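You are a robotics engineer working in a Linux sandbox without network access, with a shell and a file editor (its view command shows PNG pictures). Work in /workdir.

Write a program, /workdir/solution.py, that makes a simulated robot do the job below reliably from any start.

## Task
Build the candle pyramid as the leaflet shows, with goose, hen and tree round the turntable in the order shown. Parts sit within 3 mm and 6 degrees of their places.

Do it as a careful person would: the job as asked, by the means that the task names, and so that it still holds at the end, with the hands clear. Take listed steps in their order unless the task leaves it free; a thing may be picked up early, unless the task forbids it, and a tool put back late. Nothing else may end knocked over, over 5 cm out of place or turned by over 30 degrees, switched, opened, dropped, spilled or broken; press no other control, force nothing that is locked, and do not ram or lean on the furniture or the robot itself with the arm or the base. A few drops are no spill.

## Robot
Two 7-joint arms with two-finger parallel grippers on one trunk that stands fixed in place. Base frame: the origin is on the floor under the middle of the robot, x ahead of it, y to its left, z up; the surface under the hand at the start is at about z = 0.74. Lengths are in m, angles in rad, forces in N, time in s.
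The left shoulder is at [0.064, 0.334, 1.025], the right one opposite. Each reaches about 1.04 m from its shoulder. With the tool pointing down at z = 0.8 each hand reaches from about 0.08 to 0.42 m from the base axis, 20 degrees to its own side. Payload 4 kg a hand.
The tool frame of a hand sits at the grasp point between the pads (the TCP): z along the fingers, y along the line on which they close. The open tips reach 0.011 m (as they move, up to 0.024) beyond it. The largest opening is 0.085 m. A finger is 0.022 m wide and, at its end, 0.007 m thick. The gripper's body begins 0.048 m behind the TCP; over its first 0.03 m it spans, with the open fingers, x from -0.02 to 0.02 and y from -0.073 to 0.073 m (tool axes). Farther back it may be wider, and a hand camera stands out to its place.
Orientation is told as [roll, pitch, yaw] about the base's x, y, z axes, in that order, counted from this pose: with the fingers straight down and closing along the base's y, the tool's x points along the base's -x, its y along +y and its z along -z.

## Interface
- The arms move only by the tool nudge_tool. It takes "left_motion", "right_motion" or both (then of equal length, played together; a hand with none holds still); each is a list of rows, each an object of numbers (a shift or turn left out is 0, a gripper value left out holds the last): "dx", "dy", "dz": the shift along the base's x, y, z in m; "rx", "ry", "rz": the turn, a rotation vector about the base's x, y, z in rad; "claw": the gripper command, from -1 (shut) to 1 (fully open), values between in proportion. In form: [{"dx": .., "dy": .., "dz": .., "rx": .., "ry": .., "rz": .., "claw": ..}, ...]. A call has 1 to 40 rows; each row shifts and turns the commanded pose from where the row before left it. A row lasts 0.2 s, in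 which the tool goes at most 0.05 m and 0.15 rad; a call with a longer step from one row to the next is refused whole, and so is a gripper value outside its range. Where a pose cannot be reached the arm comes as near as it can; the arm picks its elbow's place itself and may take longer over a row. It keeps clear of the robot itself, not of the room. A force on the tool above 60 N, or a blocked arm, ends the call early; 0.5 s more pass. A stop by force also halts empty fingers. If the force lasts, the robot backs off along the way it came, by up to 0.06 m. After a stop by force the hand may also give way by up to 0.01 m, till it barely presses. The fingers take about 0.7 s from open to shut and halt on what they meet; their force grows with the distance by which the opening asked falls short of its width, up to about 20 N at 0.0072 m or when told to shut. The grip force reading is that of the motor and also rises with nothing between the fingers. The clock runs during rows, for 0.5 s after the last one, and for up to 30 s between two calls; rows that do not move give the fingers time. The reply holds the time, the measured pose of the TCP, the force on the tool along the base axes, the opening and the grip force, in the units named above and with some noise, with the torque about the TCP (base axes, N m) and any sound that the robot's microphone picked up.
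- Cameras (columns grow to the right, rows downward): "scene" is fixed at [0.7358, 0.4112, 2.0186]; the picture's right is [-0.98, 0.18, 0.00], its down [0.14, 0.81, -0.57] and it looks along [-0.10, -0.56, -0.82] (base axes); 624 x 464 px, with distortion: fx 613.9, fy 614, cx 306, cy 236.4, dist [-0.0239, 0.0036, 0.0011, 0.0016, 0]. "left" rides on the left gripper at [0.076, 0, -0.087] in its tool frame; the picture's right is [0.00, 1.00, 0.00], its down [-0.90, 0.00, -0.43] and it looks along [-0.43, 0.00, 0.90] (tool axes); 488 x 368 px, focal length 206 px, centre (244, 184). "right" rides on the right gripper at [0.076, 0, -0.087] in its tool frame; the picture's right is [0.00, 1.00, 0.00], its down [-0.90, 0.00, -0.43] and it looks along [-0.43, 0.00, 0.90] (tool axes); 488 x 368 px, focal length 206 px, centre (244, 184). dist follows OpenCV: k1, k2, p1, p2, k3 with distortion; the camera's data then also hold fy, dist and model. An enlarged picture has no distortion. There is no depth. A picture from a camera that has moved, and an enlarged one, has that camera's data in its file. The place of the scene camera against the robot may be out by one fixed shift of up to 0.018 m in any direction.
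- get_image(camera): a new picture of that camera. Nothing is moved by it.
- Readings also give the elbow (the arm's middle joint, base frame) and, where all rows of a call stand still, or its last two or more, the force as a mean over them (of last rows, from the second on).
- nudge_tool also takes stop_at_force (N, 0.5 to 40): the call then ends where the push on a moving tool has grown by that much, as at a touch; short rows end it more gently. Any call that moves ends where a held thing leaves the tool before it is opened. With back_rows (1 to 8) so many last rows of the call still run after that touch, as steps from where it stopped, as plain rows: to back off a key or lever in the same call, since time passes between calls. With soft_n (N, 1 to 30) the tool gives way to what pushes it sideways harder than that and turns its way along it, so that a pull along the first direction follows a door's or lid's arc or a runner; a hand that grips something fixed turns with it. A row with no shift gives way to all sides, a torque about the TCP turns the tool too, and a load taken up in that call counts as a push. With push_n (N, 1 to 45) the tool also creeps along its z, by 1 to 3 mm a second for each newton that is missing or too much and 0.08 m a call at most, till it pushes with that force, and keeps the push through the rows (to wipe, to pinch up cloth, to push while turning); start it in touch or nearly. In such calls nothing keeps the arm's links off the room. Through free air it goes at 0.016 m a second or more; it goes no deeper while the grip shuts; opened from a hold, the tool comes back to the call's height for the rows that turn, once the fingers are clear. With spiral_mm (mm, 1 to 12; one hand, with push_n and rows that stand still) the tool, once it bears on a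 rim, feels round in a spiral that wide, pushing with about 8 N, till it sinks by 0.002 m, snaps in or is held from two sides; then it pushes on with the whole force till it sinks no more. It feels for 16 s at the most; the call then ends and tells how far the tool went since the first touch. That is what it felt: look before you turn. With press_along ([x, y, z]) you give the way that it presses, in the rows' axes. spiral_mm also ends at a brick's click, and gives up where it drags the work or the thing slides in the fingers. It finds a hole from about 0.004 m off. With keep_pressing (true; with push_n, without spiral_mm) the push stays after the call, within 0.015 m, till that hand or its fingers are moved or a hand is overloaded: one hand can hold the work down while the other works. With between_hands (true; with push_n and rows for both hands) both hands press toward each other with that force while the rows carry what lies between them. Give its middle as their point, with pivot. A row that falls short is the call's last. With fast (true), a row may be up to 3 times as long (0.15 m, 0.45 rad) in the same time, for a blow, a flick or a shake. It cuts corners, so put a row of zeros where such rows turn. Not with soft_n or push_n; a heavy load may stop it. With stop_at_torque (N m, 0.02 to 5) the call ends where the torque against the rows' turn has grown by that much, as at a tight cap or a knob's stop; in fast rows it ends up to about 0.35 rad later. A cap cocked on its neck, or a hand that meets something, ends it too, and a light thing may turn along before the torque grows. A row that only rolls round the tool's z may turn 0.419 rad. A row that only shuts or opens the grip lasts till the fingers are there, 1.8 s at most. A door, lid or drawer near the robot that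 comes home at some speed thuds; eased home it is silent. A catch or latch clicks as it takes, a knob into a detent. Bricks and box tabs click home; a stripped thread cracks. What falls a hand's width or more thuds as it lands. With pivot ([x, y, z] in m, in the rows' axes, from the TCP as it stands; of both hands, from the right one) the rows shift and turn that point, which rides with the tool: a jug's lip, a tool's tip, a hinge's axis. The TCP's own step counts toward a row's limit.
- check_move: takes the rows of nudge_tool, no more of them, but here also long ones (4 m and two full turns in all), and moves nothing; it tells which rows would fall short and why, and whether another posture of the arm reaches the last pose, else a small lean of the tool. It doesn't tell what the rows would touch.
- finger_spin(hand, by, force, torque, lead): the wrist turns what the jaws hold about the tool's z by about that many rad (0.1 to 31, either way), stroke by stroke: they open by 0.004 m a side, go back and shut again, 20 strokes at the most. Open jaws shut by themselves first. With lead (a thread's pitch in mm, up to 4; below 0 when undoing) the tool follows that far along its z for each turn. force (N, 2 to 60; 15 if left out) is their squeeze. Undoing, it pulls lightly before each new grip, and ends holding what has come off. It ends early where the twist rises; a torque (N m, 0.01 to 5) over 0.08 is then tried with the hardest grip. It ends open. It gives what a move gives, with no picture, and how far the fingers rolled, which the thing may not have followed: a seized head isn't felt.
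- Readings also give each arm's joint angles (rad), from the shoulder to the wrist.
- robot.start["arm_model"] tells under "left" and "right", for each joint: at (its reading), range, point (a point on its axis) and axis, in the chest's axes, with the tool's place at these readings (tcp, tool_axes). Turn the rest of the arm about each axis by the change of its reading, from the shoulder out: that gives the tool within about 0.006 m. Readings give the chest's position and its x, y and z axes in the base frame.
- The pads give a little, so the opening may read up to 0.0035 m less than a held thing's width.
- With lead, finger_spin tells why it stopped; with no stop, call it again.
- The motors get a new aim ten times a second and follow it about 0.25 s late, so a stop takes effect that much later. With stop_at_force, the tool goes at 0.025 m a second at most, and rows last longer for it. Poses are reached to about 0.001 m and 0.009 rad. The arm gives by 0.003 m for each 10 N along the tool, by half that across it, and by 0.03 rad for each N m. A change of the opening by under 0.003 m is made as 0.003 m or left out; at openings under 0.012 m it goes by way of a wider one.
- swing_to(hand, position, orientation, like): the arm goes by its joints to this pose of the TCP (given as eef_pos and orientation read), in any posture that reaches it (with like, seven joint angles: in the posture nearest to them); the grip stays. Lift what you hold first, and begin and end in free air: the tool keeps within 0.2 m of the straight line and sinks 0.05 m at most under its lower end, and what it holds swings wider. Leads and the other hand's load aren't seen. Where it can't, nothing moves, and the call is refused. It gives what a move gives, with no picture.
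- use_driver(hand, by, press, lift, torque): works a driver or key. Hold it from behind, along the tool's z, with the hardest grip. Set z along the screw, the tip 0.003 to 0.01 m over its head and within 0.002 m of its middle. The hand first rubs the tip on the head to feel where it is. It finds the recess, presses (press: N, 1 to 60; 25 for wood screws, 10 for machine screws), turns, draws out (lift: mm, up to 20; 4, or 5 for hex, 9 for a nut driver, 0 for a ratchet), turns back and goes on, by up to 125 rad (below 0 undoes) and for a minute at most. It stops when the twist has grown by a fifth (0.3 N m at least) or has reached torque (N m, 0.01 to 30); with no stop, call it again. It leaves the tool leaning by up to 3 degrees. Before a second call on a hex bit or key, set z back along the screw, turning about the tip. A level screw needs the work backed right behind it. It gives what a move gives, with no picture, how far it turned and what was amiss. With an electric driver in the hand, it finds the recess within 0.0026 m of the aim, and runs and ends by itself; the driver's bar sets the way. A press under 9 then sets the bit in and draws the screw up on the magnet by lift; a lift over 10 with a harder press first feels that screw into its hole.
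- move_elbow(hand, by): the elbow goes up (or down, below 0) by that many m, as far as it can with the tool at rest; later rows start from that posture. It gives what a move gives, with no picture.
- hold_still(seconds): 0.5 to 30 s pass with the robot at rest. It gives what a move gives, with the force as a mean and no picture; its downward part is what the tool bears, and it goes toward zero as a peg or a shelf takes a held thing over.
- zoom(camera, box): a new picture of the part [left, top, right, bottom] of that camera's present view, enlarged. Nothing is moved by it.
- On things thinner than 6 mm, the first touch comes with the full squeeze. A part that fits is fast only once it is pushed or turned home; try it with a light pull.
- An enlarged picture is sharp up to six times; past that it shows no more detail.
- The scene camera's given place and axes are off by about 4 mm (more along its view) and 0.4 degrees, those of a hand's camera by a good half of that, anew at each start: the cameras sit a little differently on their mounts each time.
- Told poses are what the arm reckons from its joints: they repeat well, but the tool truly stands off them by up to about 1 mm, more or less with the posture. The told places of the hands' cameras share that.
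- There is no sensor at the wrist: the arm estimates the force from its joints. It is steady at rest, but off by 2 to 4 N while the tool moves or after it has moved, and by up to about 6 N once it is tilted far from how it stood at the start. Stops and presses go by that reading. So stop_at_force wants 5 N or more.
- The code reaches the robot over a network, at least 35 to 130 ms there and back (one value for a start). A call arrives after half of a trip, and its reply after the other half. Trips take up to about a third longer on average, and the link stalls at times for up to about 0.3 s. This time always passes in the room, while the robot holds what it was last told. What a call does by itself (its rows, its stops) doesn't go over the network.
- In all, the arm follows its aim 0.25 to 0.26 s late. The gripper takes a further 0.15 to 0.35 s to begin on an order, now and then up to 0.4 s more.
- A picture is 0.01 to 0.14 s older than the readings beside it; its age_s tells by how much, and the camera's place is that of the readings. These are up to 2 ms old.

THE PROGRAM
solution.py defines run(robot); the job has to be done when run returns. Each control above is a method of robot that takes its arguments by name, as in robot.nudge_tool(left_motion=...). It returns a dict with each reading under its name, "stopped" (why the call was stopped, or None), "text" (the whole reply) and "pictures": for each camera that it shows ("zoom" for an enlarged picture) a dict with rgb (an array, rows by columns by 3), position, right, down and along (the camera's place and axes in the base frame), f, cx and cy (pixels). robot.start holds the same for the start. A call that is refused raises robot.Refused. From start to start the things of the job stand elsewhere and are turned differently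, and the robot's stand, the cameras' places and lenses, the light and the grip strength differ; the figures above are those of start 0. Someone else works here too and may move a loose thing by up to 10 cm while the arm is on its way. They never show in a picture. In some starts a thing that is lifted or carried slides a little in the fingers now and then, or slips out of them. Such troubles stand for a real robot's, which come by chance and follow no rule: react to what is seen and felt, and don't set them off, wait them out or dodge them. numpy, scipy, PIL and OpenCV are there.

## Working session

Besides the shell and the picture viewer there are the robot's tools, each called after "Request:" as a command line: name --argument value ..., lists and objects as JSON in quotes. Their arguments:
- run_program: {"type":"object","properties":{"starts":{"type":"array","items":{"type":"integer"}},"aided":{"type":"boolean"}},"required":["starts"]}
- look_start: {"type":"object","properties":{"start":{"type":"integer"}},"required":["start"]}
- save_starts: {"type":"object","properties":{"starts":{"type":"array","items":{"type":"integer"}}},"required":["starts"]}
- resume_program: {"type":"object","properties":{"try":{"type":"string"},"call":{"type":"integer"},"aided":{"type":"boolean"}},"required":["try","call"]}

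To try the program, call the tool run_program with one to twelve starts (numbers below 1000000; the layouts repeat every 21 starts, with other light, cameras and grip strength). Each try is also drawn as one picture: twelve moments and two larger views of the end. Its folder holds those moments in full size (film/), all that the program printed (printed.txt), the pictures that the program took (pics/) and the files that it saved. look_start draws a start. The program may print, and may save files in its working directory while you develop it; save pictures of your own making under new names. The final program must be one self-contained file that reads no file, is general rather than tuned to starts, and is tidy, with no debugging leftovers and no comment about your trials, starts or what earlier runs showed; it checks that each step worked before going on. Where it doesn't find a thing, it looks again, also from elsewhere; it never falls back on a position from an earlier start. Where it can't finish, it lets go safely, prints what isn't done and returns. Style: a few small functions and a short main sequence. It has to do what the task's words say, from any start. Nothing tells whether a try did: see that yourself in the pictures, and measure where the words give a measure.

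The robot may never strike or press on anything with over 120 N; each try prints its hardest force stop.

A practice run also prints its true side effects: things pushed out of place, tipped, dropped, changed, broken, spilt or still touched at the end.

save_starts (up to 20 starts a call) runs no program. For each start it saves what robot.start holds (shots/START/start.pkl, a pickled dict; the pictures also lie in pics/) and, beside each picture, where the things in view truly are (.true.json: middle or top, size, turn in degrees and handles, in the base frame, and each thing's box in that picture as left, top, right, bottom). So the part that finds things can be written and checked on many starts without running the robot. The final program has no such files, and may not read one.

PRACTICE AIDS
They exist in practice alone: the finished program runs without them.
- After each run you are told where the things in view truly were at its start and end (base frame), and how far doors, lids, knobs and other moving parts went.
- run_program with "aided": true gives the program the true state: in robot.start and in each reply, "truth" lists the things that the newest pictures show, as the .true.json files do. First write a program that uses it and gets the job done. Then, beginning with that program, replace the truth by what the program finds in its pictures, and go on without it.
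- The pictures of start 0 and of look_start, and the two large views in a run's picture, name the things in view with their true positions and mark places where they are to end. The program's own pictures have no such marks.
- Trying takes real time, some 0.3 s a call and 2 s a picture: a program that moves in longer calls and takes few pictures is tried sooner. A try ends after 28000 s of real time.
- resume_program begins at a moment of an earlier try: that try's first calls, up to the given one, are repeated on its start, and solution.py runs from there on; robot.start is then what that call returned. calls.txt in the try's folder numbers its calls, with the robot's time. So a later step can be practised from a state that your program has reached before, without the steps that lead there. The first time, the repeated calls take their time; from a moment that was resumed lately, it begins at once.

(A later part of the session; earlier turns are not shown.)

```bash
cd /workdir && cat src/l_survey.py dev/lib.py dev/lib2.py dev/f1.py dev/ed.py; cat solution.py
```

```text
# ---------------------------------------------------------------- the survey

KIT = {"stand": 1, "rack": 1, "yoke": 1, "turntable": 1, "hub": 1, "tree": 1, "hen": 1, "goose": 1, "block": 1,
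       "tripod": 1, "column": 3, "candle": 3, "vane": 6}

# Where the holders keep their parts: kind of holder, kinds of part, poses in the holder's frame.
SLOTS = {"stand": (("column", "candle"), pose(grid((-30, 30), (-55, 0, 55), [14.2]) * MM)),
         "rack": (("vane",), pose(grid([0], np.arange(-2.5, 3) * 55, [33.6]) * MM, -3.2 * DEG * X))}


def all_of(rig, kind):
    return [thing for thing in rig.things if thing.kind == kind]


def missing(rig):
    return [kind for kind, count in KIT.items() if len(all_of(rig, kind)) < count]


def look_from(rig, arm, target, side, elevation=58, distance=0.46):
    """Point a hand's camera at a place, from so many degrees to one side of its shoulder; False if it cannot."""
    azimuth = np.arctan2(*(arm.shoulder - target)[1::-1]) / DEG + side
    options = grid((0, -20, 20, -40, 40), (0, -12, 12, -24), (0, 0.08, 0.18))
    tools = [viewpoints(target, distance + c, bearing(azimuth + a, min(elevation + b, 85))) for a, b, c in options]
    try:
        rig.travel(arm, np.vstack(tools), np.repeat(abs(options) @ [0.02, 0.03, 5], len(tools[0])))
    except Trouble:
        return False
    return True


def inspect(rig, places, sides=(40, -40)):
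    """Enlarged pictures of these places: by the nearer free hand from either side, then by the scene's camera."""
    views, free = [], [arm for arm in rig.arms if not arm.held]
    for arm in free:
        mine = [place for place in places if min(free, key=lambda a: norm(a.shoulder - place)) is arm]
        mine.sort(key=lambda place: abs(place[1]))
        for place, side in zip(mine + mine[-1:], itertools.cycle(sides)):
            if look_from(rig, arm, place, side):
                views += [rig.snap(arm, p + 0.17 * BALL * [1, 1, 0.5]) for p in places if norm(p - place) < 0.3]
        rig.park(arm)
    return views + [rig.snap(None, place + 0.17 * BALL) for place in places]


def spots(rig, views):
    """The middles of the patches of table in which something of the kit's colours is still unexplained."""
    cells, evidence = rig.table.cells(rig.things[0].T[:3, 3], 0.8, 0.006, [0.012]), rig.evidence(views)
    votes = np.max([evidence.at(cells, colour) for colour in (WOOD, RED, GREEN)], 0)
    cells, found = cells[votes > min(0.35, 0.7 * votes.max())], []
    while len(cells) > 2 and len(found) < 8:
        patch = max(cKDTree(cells).query_ball_point(cells, 0.15), key=len)
        found.append((cells[patch].min(0) + cells[patch].max(0)) / 2)
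        cells = np.delete(cells, patch, 0)
    return found


def fill_slots(rig, holder, views):
    """Add the parts that are seen standing in a holder."""
    kinds, slots = SLOTS[holder.kind]
    evidence = rig.evidence(views)
    for T in holder.T @ slots:
        wanted = [kind for kind in kinds if kind in missing(rig)]
        if wanted and all(norm(gap(T, other.T)[:3]) > 8 * MM for other in rig.things):
            thing = max((judge(kind, [T], evidence) for kind in wanted), key=lambda t: t.score)
            rig.note("slot", thing, thing.score, gap(T, thing.T))
            if thing.match > SURE and norm(gap(T, thing.T)[:3]) < 4 * MM:
                rig.things.append(thing)


def take_stock(rig, views, centre, radius):
    """Add the missing things that the pictures show beyond doubt; holders also serve to correct the cameras."""
    def add(kind, sure):
        thing = find(kind, rig.evidence(views), centre, radius)
        rig.note("found", thing, thing.score - thing.match)
        rig.things += [thing] * bool(thing.match > sure)
        return thing.match > sure

    for _ in range(2):
        if any([add(kind, SURE - 0.15) for kind in missing(rig) if kind in SLOTS]):
            flat = rig.things[:1] + [thing for thing in rig.things if thing.kind in SLOTS]
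            for reach in (7 * MM, 5 * MM, 3 * MM):
                fit(flat, [view for view in views if view.enlarged], [FLAT] * len(flat), rig.things, reach, calibrate=True)
            rig.note("calib", *flat, *[gap(np.eye(4), c.fix) for c in dict.fromkeys(v.camera for v in views)])
        for holder in [thing for thing in rig.things if thing.kind in SLOTS]:
            fill_slots(rig, holder, views)
        for kind in missing(rig):
            while kind not in SLOTS and kind in missing(rig) and add(kind, SURE):
                pass


def search(rig, views, places, radius):
    """Look at these places, then wherever something is unexplained, till nothing of the kit is missing."""
    centre = np.mean(places, 0)
    for sides in ((40, -40), (0, 75), (-75, 20), (55, -20)):
        views = views + inspect(rig, places, sides)
        take_stock(rig, views, centre, radius)
        if not missing(rig):
            return
        views += [rig.snap(None, apply(rig.things[0].T, 0.65 * BALL * [1, 1, 0]))]
        places, centre, radius = spots(rig, views)[:4] or places, rig.things[0].T[:3, 3], 0.8


def align_scene(base, view):
    """Shift the scene camera so that it sees the base where the hands' cameras do."""
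    shifts = grid(*[np.arange(-42, 43, 1.5) * MM] * 2, [0])
    shift = shifts[edge_votes(view, pose(shifts) @ base.T, contour(base, view, count=150), 1.6).argmax()]
    view.camera.fix = inv(view.told) @ pose(-shift) @ view.T
    fit([base], [view], [np.full(6, 1e-5)], reach=3 * MM, calibrate=True)


def find_base(rig):
    """Find the pyramid's base and correct the cameras on it; returns the pictures that were taken."""
    wide = [rig.snap(arm) for arm in (None, *rig.arms)]
    for azimuth in (0, 45, -45, 80, -80):
        centre, close = find("base", rig.evidence(wide), 0.55 * X, 0.9).T[:3, 3] + 0.02 * Z, []
        scene = rig.snap(None, centre + 0.2 * BALL)
        for arm in rig.arms:
            for side in (-45, 45):
                if look_from(rig, arm, centre, side):
                    close.append(rig.snap(arm, centre + 0.17 * BALL))
                    wide.append(rig.snap(arm))
            rig.park(arm)
        base = find("base", rig.evidence(close or wide), centre, 0.16)
        fit([base], close, [FLAT], reach=6 * MM, calibrate=True)
        rig.note("base", base, close, base.T[:3, 3])
        if base.match > SURE:
            align_scene(base, scene)
            rig.things.append(base)
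            return close + [scene] + wide
        for arm in rig.arms:
            arm.camera.fix = np.eye(4)
            if look_from(rig, arm, polar(0.75, azimuth, TABLE), 0):
                wide.append(rig.snap(arm))
            rig.park(arm)
    raise Trouble("the pyramid's base was not found")


def survey(rig):
    """Find the table, the leaflet and all of the kit, keeping high above them meanwhile."""
    for arm in rig.arms:
        rig.park(arm)
    views = find_base(rig)
    wide, centre = [view for view in views if not view.enlarged], rig.things[0].T[:3, 3]
    rig.table.height = centre[2]
    rig.things.append(find_leaflet(rig.evidence(wide), centre))
    rig.table.trace(rig.evidence(wide), centre)
    search(rig, views, spots(rig, wide) or [centre], 0.75)
    rig.headroom = 0
"""dev loader: exec all src files into the caller's namespace"""
import glob,sys,pickle,time
sys.path.insert(0,'/workdir')
from tools import load,truth,save,montage
for _f in sorted(glob.glob('/workdir/src/*.py')): exec(compile(open(_f).read(),_f,'exec'))
np.set_printoptions(precision=4,suppress=True,linewidth=170)
KIND={'pyramid base':'base','turned column':'column','pyramid candle':'candle','pyramid turntable':'turntable','wooden goose':'goose','wooden hen':'hen','wooden apple tree':'tree','pyramid yoke':'yoke','vane hub':'hub','pyramid vane':'vane'}
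def rough_things(tr):
    out=[]
    for t in tr:
        k=KIND[t['name']];sh=SHAPES[k];T=pose(t['centre'],Z*t['yaw']*DEG)
        mid=sh.middle*[0,0,1] if k in('goose','hen') else sh.middle
        out.append(Thing(k,T@pose(-mid)))
    return out
class Rec:
    """wraps the robot: records calls and zoom pictures"""
    def __init__(s,robot): s.r=robot;s.start=robot.start;s.Refused=robot.Refused;s.log=[];s.tag='';s.last=robot.start
    def __getattr__(s,n):
        def f(**k):
            t0=time.time()
            try: r=getattr(s.r,n)(**k)
            except s.r.Refused as e: s.log.append((n,k,{'refused':str(e)},s.tag,0));raise
            s.log.append((n,k,r,s.tag,time.time()-t0))
            if 'clock' in r and 'left_eef_pos' in r: s.last=r
            return r
        return f
    def dump(s): pickle.dump((s.start,s.log),open('log.pkl','wb'))
def fmt(x):
    if isinstance(x,Thing): return f'{x.kind}({x.match:.2f})'
    if isinstance(x,np.ndarray) and x.shape==(6,): return '['+' '.join(f'{v:.1f}' for v in x[:3]*1000)+' | '+' '.join(f'{v:.1f}' for v in x[3:]/DEG)+']'
    if isinstance(x,(float,np.floating)): return f'{x:.4g}'
    if isinstance(x,list) and x and isinstance(x[0],View): return 'v'+','.join(str(getattr(v,'n','?')) for v in x)
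    if isinstance(x,list): return '['+' '.join(map(fmt,x))+']'
    return str(x)
class DevRig(Rig):
    """prints notes, numbers the views and keeps the believed world at each note"""
    def __init__(s,robot): Rig.__init__(s,robot);s.nv=0;s.notes=[];s.out=open('notes.txt','w');s.t0=time.process_time()
    def snap(s,*a,**k):
        v=Rig.snap(s,*a,**k);v.n=s.nv;s.nv+=1;return v
    def note(s,*a):
        r=s.robot;line=f"{len(getattr(r,'log',()))} t={getattr(r,'last',{}).get('clock',0):.0f} c={time.process_time()-s.t0:.0f} "+' '.join(map(fmt,a));s.out.write(line+'\n');s.out.flush()
        vs=next((x for x in a if isinstance(x,list) and x and isinstance(x[0],View)),[])
        s.notes.append(dict(line=line,clock=getattr(r,'last',{}).get('clock',0),seats=[t.seat and (s.things.index(t.seat.anchor),t.seat.local) for t in s.things],hands=[(a.held and s.things.index(a.held),a.grip,a.width,a.aim) for a in s.arms],views=[v.n for v in vs],things=[(t.kind,t.T.copy()) for t in s.things],focus=[s.things.index(x) for x in a if isinstance(x,Thing) and x in s.things],fix={c.name:c.fix for c in [x.camera for x in s.arms]+[s.scene]}))
    def dump(s): s.robot.dump();pickle.dump(s.notes,open('notes.pkl','wb'))
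def E(x,y,z,*a): return pose((x,y,z),axes=Rotation.from_euler('xyz',a or (0,0,0),degrees=True).as_matrix())
def world2():
    W=[('base',E(.7006,.1316,.74,0,0,-90)),('turntable',E(.5522,.5329,.7406,-18.07,-9.02,46.9)@pose(3*MM*Z)),('yoke',E(.7999,.4666,.7473,-3.78,-6.54,-124.75)),
     ('goose',E(.5462,.1027,.74,0,0,131.3)),('hen',E(.534,.045,.74,0,0,37.7)),('tree',E(.6065,-.3096,.74)),('hub',E(.6005,-.4068,.74,0,0,78.7)),
     ('stand',E(.6391,.3448,.74)),('rack',E(.7002,-.1952,.74)),('block',E(.5991,.5226,.74,0,0,3.7)),('tripod',E(.7837,.3712,.74,0,0,32.2)),('leaflet',E(.9415,.088,.74))]
    W+=[('column',E(.6697,y,.7546)) for y in(.2897,.3447,.4)]+[('candle',E(.6092,y,.7537)) for y in(.29,.345,.4)]
    W+=[('vane',E(.7005,y,.7736,-3.2,0,0)) for y in(-.0576,-.1126,-.2226)]+[('vane',E(.8982,-.0398,.7521,-64.6,0,-100.8)),('vane',E(.6104,-.1311,.752,-64,0,50.8)),('vane',E(.5281,-.1701,.752,-64,0,79.4))]
    return [Thing(k,T) for k,T in W]

class Fake:
    """kinematics only"""
    class Refused(Exception): pass
    def __init__(s,start): s.start=start;s.arms={k:Arm(start,k) for k in('left','right')};s.clock=0
    def reply(s):
        r={'stopped':None,'clock':s.clock}
        for k,a in s.arms.items():
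            r.update({k+'_eef_pos':a.T[:3,3],k+'_orientation':Rotation.from_matrix(a.T[:3,:3]@TOOL_DOWN).as_euler('xyz'),k+'_joint angles':a.q,k+'_gripper_width':a.opening,k+'_force':np.zeros(3),k+'_finger_force':0})
        return r
    def swing_to(s,hand,position,orientation,like):
        a=s.arms[hand];s.clock+=.7+abs(a.q-like).max()/.34;a.q=np.array(like);a.T=a.forward(a.q[None])[0][0];return s.reply()
    def nudge_tool(s,**k):
        for h,a in s.arms.items():
            for row in k.get(h+'_motion',()):
                a.T=moved(a.T,np.array([row.get(n,0) for n in('dx','dy','dz','rx','ry','rz')],float));q,ok=a.follow(a.q,a.T[None]);a.q=q[0];s.clock+=.2
                if not ok[0]: print('   !! unreachable row',h,a.q.round(2))
                if 'claw' in row: a.opening=(row['claw']+1)/2*.085;s.clock+=.8
        s.clock+=.6;return s.reply()
    def zoom(s,camera,box):
        p=dict(s.start['pictures'][camera]);p['rgb']=np.zeros((8,8,3),np.uint8);s.clock+=.15
        return {'pictures':{'zoom':p},'stopped':None}
exec(open('/workdir/dev/lib.py').read())
def world(s):
    if s==2: return world2()
    return [Thing(*t) for t in pickle.load(open(f'/workdir/tmp/world{s}.pkl','rb'))]
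def fake_rig(s):
    rig=DevRig(Fake(load(s)));rig.things=world(s);rig.headroom=0
    try: rig.table.sides=pickle.load(open(f'/workdir/tmp/sides{s}.pkl','rb'))
    except FileNotFoundError: pass
    return rig
exec(open('/workdir/dev/lib.py').read())
rec=Rec(Fake(load(2)));rig=DevRig(rec);rig.things=world2()
note=rig.note
rig.note=lambda *a: note(*a) if a[0] in('plan',) else None
for kind in STEPS:
    for t in all_of(rig,kind):
        t0=time.time()
        try:
            install(rig,t,free_seats(rig,kind));a=[a for a in rig.arms];print('   done',kind,round(time.time()-t0,1),'s')
        except Trouble as e:
            print('   FAIL',kind,e,round(time.time()-t0,1),'s')
            for a in rig.arms: a.held=None
            s=free_seats(rig,kind)[0];t.T=s.poses()[0];t.seat=s
import re
def sub(f,a,b,n=1):
    s=open(f).read(); assert s.count(a)>=1,(f,a); open(f,'w').write(s.replace(a,b,n))
exec(open('/workdir/dev/lib.py').read())
import traceback
def run(robot):
    rec=Rec(robot);rig=DevRig(rec)
    try:
        for arm in rig.arms: rig.park(arm)
        rec.tag='first';wide=[rig.snap(a) for a in(None,*rig.arms)]
        B=find('base',wide,[],rig.table,np.array([.55,0,0]),.9);rig.note('base',B,B.score,B.T[:3,3])
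        C=B.T[:3,3]+[0,0,.02];rec.tag='scene';sv=rig.snap(None,C+.2*BALL);V=[];rig.things=[B]
        for arm in rig.arms:
            for side in(-45,45):
                if look_from(rig,arm,C,side,58,.46):
                    rec.tag='base';V.append(rig.snap(arm,C+.17*BALL));rec.tag='wide';wide.append(rig.snap(arm))
                else: rig.note('no look',arm.side)
            rig.park(arm)
        B=find('base',V,[],rig.table,C,.06);rig.note('base',B,B.score,B.T[:3,3])
        fit([B],V,[FLAT],reach=6*MM,calibrate=True);align_scene(B,sv);rig.things=[B]
        rig.note('calib',B,V,*[gap(np.eye(4),c.fix) for c in [a.camera for a in rig.arms]+[rig.scene]])
        rec.tag='wide';wide.append(rig.snap(None))
        rig.things.append(find_leaflet(wide,[B],rig.table,C));rig.note('leaflet',rig.things[1])
        S=spots(rig,wide,C,.62);rig.note('spots',[str(s[:2].round(2)) for s in S]);rec.tag='tile'
        for s in S+[C]: rig.snap(None,s+.17*BALL)
        for arm in rig.arms:
            mine=sorted([s for s in S if nearer_arm(rig,s) is arm],key=lambda s:norm(s-C))
            for k,s in enumerate(mine):
                for side in((40,),(-40,))[k%2]+((-40,40)[k%2],)*(k==len(mine)-1):
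                    if not look_from(rig,arm,s,side,58,.46): rig.note('no look',arm.side);continue
                    for o in S+[C]:
                        if norm(o-s)<.33: rig.snap(arm,o+.17*BALL*[1,1,.5])
            if mine: rig.park(arm)
        rig.note('end')
    except Exception: traceback.print_exc(file=sys.stdout)
    finally: rig.dump()
```

```bash
cd /workdir && ls runs | tail -30 && grep -E "measure|down|closed|look" runs/010*/notes.txt | cut -c1-130 | tail -42
```

```text
006_start2
006_start3
006_start4
006_start5
007_start2
008_start2
009_start2
009_start23
009_start44
010_start2
010_start23
010_start44
011_start0
011_start14
011_start7
012_start1
012_start13
012_start5
013_start10
013_start11
013_start12
013_start15
013_start16
013_start17
013_start18
013_start3
013_start4
013_start6
013_start8
013_start9
runs/010_start23/notes.txt:388 t=434 c=76 down None [-0.3 0.2 1.8 | 0.0 0.2 0.0] [1.6 2.2 4.8]
runs/010_start23/notes.txt:391 t=434 c=76 measure candle(0.67) base(0.51) v186,187,188 [-0.5 -0.1 1.9 | -0.1 0.4 0.0]
runs/010_start23/notes.txt:397 t=437 c=76 measure candle(0.70) base(0.53) v189,190,191 [-0.2 -0.2 1.5 | 0.0 -0.0 0.0]
runs/010_start23/notes.txt:401 t=443 c=78 look candle(0.56) v192,193 [1.2 0.2 1.1 | 0.6 -0.4 -0.8]
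runs/010_start23/notes.txt:404 t=447 c=78 closed 0.014 0.014 [-2.6  1.5  0.5]
runs/010_start23/notes.txt:413 t=464 c=82 measure candle(0.57) base(0.80) v194,195,196 [-0.3 -0.9 38.0 | -0.3 0.7 0.0]
runs/010_start23/notes.txt:417 t=465 c=82 measure candle(0.63) base(0.79) v197,198,199 [0.2 -0.0 21.0 | 0.0 -0.1 -0.0]
runs/010_start23/notes.txt:418 t=469 c=82 down None [0.2 -0.1 2.2 | -0.0 -0.1 0.0] [-1.5  0.1  4.2]
runs/010_start23/notes.txt:421 t=469 c=83 measure candle(0.77) base(0.78) v200,201,202 [-0.1 -0.2 2.5 | -0.2 0.1 -0.0]
runs/010_start23/notes.txt:427 t=472 c=83 measure candle(0.57) base(0.79) v203,204,205 [0.0 0.0 2.0 | 1.2 -0.9 -0.0]
runs/010_start23/notes.txt:431 t=478 c=84 look hub(0.55) v206,207 [1.0 -1.2 -0.1 | 0.1 0.2 0.0]
runs/010_start23/notes.txt:434 t=482 c=84 closed 0.0152 0.0158 [-2.  -0.5  0.1]
runs/010_start23/notes.txt:440 t=489 c=85 measure hub(0.39) turntable(0.59) v208,209,210 [-3.3 -0.1 55.3 | -0.1 -1.0 -0.0]
runs/010_start23/notes.txt:444 t=490 c=85 measure hub(0.45) turntable(0.73) v211,212,213 [0.7 0.2 35.2 | 1.6 0.1 0.0]
runs/010_start23/notes.txt:448 t=491 c=86 measure hub(0.48) turntable(0.69) v214,215,216 [-0.4 -0.2 35.4 | -1.5 -0.1 -0.0]
runs/010_start23/notes.txt:452 t=493 c=86 measure hub(0.47) turntable(0.68) v217,218,219 [-0.7 0.4 34.6 | -0.4 -0.8 -0.0]
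runs/010_start23/notes.txt:453 t=497 c=86 down stopped in row 17 (right hand): the force on the tool changed by as much as was ask
runs/010_start23/notes.txt:456 t=497 c=86 measure hub(0.55) turntable(0.79) v220,221,222 [0.8 -0.6 15.6 | -0.2 0.5 0.0]
runs/010_start23/notes.txt:462 t=500 c=87 measure hub(0.58) turntable(0.72) v223,224,225 [-0.2 1.0 15.8 | -0.3 -0.4 -0.0]
runs/010_start23/notes.txt:467 t=511 c=89 look vane(0.79) v226,227 [0.9 -1.0 -0.2 | 0.1 0.9 -0.5]
runs/010_start23/notes.txt:470 t=515 c=89 closed 0.01 0.0102 [-0.4  1.2  1. ]
runs/010_start23/notes.txt:481 t=532 c=91 look vane(0.64) v228,229,230 [1.0 -0.5 -1.5 | 1.3 1.2 0.9]
runs/010_start23/notes.txt:484 t=536 c=91 closed 0.0023 0.0025 [ 3.1  2.3 -2.5]
runs/010_start23/notes.txt:492 t=545 c=92 measure vane(0.70) hub(0.69) v231,232,233 [-2.0 2.7 40.3 | -0.3 -0.3 4.6]
runs/010_start23/notes.txt:496 t=547 c=92 measure vane(0.74) hub(0.62) v234,235,236 [-0.4 -0.3 21.7 | 0.3 -0.1 0.1]
runs/010_start23/notes.txt:497 t=550 c=92 down None [-0.4 -0.5 -0.7 | -0.2 -0.0 0.1] [ 2.5  3.1 -2.9]
runs/010_start23/notes.txt:500 t=550 c=92 measure vane(0.73) hub(0.55) v237,238,239 [-0.5 -0.0 0.5 | -0.1 -3.4 0.2]
runs/010_start23/notes.txt:506 t=555 c=93 measure vane(0.25) hub(0.59) v240,241,242 [0.3 0.3 1.2 | -4.0 -2.8 0.1]
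runs/010_start23/notes.txt:513 t=576 c=98 look vane(0.78) v243,244 [1.4 -0.8 -0.5 | 0.2 -0.3 -0.4]
runs/010_start23/notes.txt:516 t=579 c=98 closed 0.0172 0.0102 [1.  0.8 1.7]
runs/010_start23/notes.txt:527 t=596 c=100 look vane(0.47) v245,246,247 [-0.4 -0.6 -0.6 | 0.7 -2.3 0.3]
runs/010_start23/notes.txt:530 t=600 c=100 FAIL vane the fingers met something on the way to the vane: stopped in row 5 (left hand
runs/010_start44/notes.txt:23 t=37 c=4 look turntable(0.82) v7,8 [0.8 0.8 -1.2 | -0.0 -0.2 0.1]
runs/010_start44/notes.txt:26 t=41 c=4 closed 0.008 0.008 [ 0.   0.5 -0.5]
runs/010_start44/notes.txt:33 t=52 c=6 measure turntable(0.68) base(0.81) v9,10,11 [-0.2 0.2 36.4 | 0.0 0.1 -0.0]
runs/010_start44/notes.txt:37 t=53 c=6 measure turntable(0.67) base(0.79) v12,13,14 [-0.0 0.2 17.2 | 0.1 0.2 0.0]
runs/010_start44/notes.txt:38 t=56 c=6 down None [0.3 -0.2 -0.1 | -0.0 0.1 -0.0] [-1.2 -0.7 -2.5]
runs/010_start44/notes.txt:41 t=56 c=7 measure turntable(0.68) base(0.80) v15,16,17 [0.1 -0.1 -0.3 | 0.1 0.1 -0.0]
runs/010_start44/notes.txt:47 t=60 c=7 measure turntable(0.72) base(0.79) v18,19,20 [0.1 0.0 -0.4 | -0.0 -0.0 0.0]
runs/010_start44/notes.txt:54 t=76 c=10 look goose(0.71) v21,22 [0.9 0.6 -0.6 | -0.2 -0.3 -0.1]
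runs/010_start44/notes.txt:57 t=79 c=10 closed 0.0163 0.0198 [-1.2  1.4  0. ]
runs/010_start44/notes.txt:60 t=86 c=12 FAIL goose the left arm was stopped on its way: stopped (left hand): the held thing left t
```

```bash
cd /workdir && grep -E "measure|down|look|FAIL" runs/010_start2/notes.txt | cut -d' ' -f2,4- | sed -E 's/ v[0-9,]+//' | cut -c1-100 | awk 'NR<=60' ; grep -E "goose" runs/010_start44/notes.txt | cut -c1-200; cat runs/010_start44/printed.txt | tail -5; ls runs/010_start44
```

```text
t=37 look turntable(0.76) [0.3 0.5 0.3 | -0.1 -0.4 -0.0]
t=52 measure turntable(0.65) base(0.86) [-0.4 -0.6 35.5 | 0.4 0.3 -0.0]
t=54 measure turntable(0.67) base(0.84) [0.4 -0.7 16.9 | -0.1 -0.3 -0.0]
t=55 measure turntable(0.67) base(0.84) [0.2 -0.3 17.2 | -0.0 0.2 -0.0]
t=58 down None [-0.3 -0.2 -0.1 | -0.0 0.2 0.0] [-0.4 -1.8  1.2]
t=58 measure turntable(0.68) base(0.84) [0.0 -0.2 -0.2 | -0.0 0.1 -0.0]
t=62 measure turntable(0.74) base(0.84) [-0.1 -0.3 -0.3 | -0.1 -0.1 0.0]
t=79 look goose(0.66) [-0.8 0.2 -0.1 | -0.1 -0.1 0.3]
t=95 measure goose(0.72) turntable(0.71) [-1.1 -0.1 26.3 | 0.7 -0.0 -1.6]
t=97 measure goose(0.70) turntable(0.70) [0.5 -0.1 6.2 | -0.2 0.3 -0.2]
t=99 down None [-0.5 -0.1 -0.1 | -0.2 0.3 -0.2] [-1.5 -2.3  1.9]
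t=99 measure goose(0.64) turntable(0.68) [-0.4 0.0 0.4 | -1.5 0.1 -0.5]
t=102 measure goose(0.67) turntable(0.71) [-0.2 0.4 0.6 | -1.0 -0.2 0.9]
t=108 look hen(0.84) [0.2 -0.5 -0.5 | -0.4 0.2 0.2]
t=118 measure hen(0.77) turntable(0.72) [0.6 -1.6 27.4 | -3.5 0.5 -1.9]
t=120 measure hen(0.79) turntable(0.73) [0.8 -0.1 7.5 | -0.9 -0.2 -0.7]
t=121 measure hen(0.73) turntable(0.69) [-0.7 -0.0 6.8 | -0.0 1.1 -1.1]
t=123 measure hen(0.78) turntable(0.71) [1.6 -0.7 7.5 | -0.1 -1.0 0.5]
t=125 down None [0.8 -0.1 0.3 | 0.0 -0.2 0.0] [-0.9 -2.  -0.4]
t=125 measure hen(0.74) turntable(0.71) [0.7 -0.1 0.5 | -0.3 -0.4 0.4]
t=128 measure hen(0.76) turntable(0.73) [0.6 -0.3 0.6 | -1.0 -0.1 -0.3]
t=140 look tree(0.93) [-0.9 -0.2 0.7 | -0.0 -0.1 0.5]
t=162 measure tree(0.83) turntable(0.70) [1.1 0.0 25.4 | 0.5 -0.8 0.0]
t=163 measure tree(0.57) turntable(0.70) [0.1 -0.8 8.1 | -0.4 0.9 -0.0]
t=165 measure tree(0.83) turntable(0.70) [-0.5 0.7 6.1 | 0.3 -0.9 0.0]
t=166 measure tree(0.86) turntable(0.70) [-0.8 0.1 6.4 | -0.1 0.0 0.0]
t=168 down None [-0.4 -0.1 -0.0 | -0.2 -0.0 0.0] [-0.4 -0.3 -0.4]
t=168 measure tree(0.82) turntable(0.70) [-0.6 -0.0 0.4 | 0.1 -0.7 -0.0]
t=171 measure tree(0.83) turntable(0.71) [-1.0 0.3 0.3 | 0.8 0.1 0.0]
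t=186 look column(0.75) [0.5 0.7 0.8 | -0.3 -0.1 -0.1]
t=198 measure column(0.66) base(0.77) [-1.3 0.2 34.8 | -0.1 -0.0 0.0]
t=199 measure column(0.65) base(0.74) [-0.1 0.1 15.2 | -0.0 0.0 0.0]
t=202 down None [0.1 0.2 -0.2 | -0.0 0.0 -0.0] [-0.8 -3.7 -0.1]
t=202 measure column(0.64) base(0.70) [0.6 0.0 -0.1 | -0.2 -0.2 0.0]
t=206 measure column(0.66) base(0.75) [0.6 0.1 -0.5 | -0.3 -0.2 -0.0]
t=215 look column(0.70) [0.1 0.8 1.3 | -0.4 -0.0 -0.4]
t=255 measure column(0.69) base(0.82) [-0.6 -1.0 34.1 | -0.1 -0.5 -0.0]
t=287 measure column(0.66) base(0.85) [-0.3 -0.5 14.8 | 0.1 -0.0 0.0]
t=288 measure column(0.67) base(0.84) [1.2 0.4 15.0 | 0.1 0.0 -0.0]
t=289 measure column(0.64) base(0.82) [-0.2 -0.4 14.8 | 0.1 -0.1 0.0]
t=292 down None [0.4 -0.0 0.2 | 0.0 -0.0 0.0] [-0.8 -2.6  1.4]
t=292 measure column(0.69) base(0.85) [0.7 0.2 -0.2 | 0.1 -0.1 -0.0]
t=296 measure column(0.72) base(0.83) [1.1 0.1 -1.0 | -0.1 -0.3 -0.0]
t=300 look column(0.69) [-0.9 0.3 1.2 | 0.1 0.1 0.1]
t=321 measure column(0.74) base(0.85) [0.7 -0.6 32.5 | -0.2 0.2 -0.0]
t=323 measure column(0.74) base(0.86) [0.3 -0.1 15.9 | -0.1 -0.3 0.0]
t=326 down None [0.0 0.0 -0.3 | -0.0 -0.2 -0.0] [-1.8 -1.8  0.3]
t=326 measure column(0.71) base(0.85) [0.0 0.1 -0.1 | -0.0 -0.2 0.0]
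t=329 measure column(0.69) base(0.83) [-0.0 -0.0 -0.9 | 0.0 0.1 -0.0]
t=334 look yoke(0.89) [0.7 0.8 0.1 | 0.1 0.1 0.1]
t=350 measure yoke(0.72) base(0.84) [-0.3 -0.5 68.1 | 0.0 0.1 -0.1]
t=353 measure yoke(0.69) base(0.82) [0.4 0.1 50.1 | -0.1 0.1 -0.1]
t=359 down None [-0.5 0.1 -1.0 | -0.0 0.1 -0.2] [-0.2 -1.6 -1.6]
t=359 measure yoke(0.73) base(0.83) [-0.2 0.1 -0.8 | -0.1 0.2 -0.1]
t=363 measure yoke(0.73) base(0.83) [0.0 0.5 -0.9 | 0.1 0.2 -0.2]
t=370 look candle(0.89) [-0.4 -0.3 1.0 | -0.3 -0.1 0.3]
t=386 measure candle(0.74) base(0.79) [-0.9 1.4 39.8 | 0.5 0.1 0.0]
t=388 measure candle(0.76) base(0.76) [-0.3 -0.0 21.7 | -0.3 0.1 -0.0]
t=389 measure candle(0.76) base(0.75) [-0.4 -0.1 21.8 | -0.2 0.1 -0.0]
t=392 down None [0.4 0.2 2.1 | -0.3 0.0 -0.0] [-1.9 -1.3  2.5]
47 t=60 c=8 plan goose(0.00) 2.052 left [40] [0.0198]
54 t=76 c=10 look goose(0.71) v21,22 [0.9 0.6 -0.6 | -0.2 -0.3 -0.1]
58 t=81 c=10 plan goose(0.71) 0.6017 left [96] [0.0198]
60 t=86 c=12 FAIL goose the left arm was stopped on its way: stopped (left hand): the held thing left the tool; the commanded pose is now the measured one
FAIL goose the left arm was stopped on its way: stopped (left hand): the held thing left the tool; the commanded pose is now the measured one
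calls.txt
film
film.png
log.pkl
notes.pkl
notes.txt
pics
printed.txt
solution.py
```

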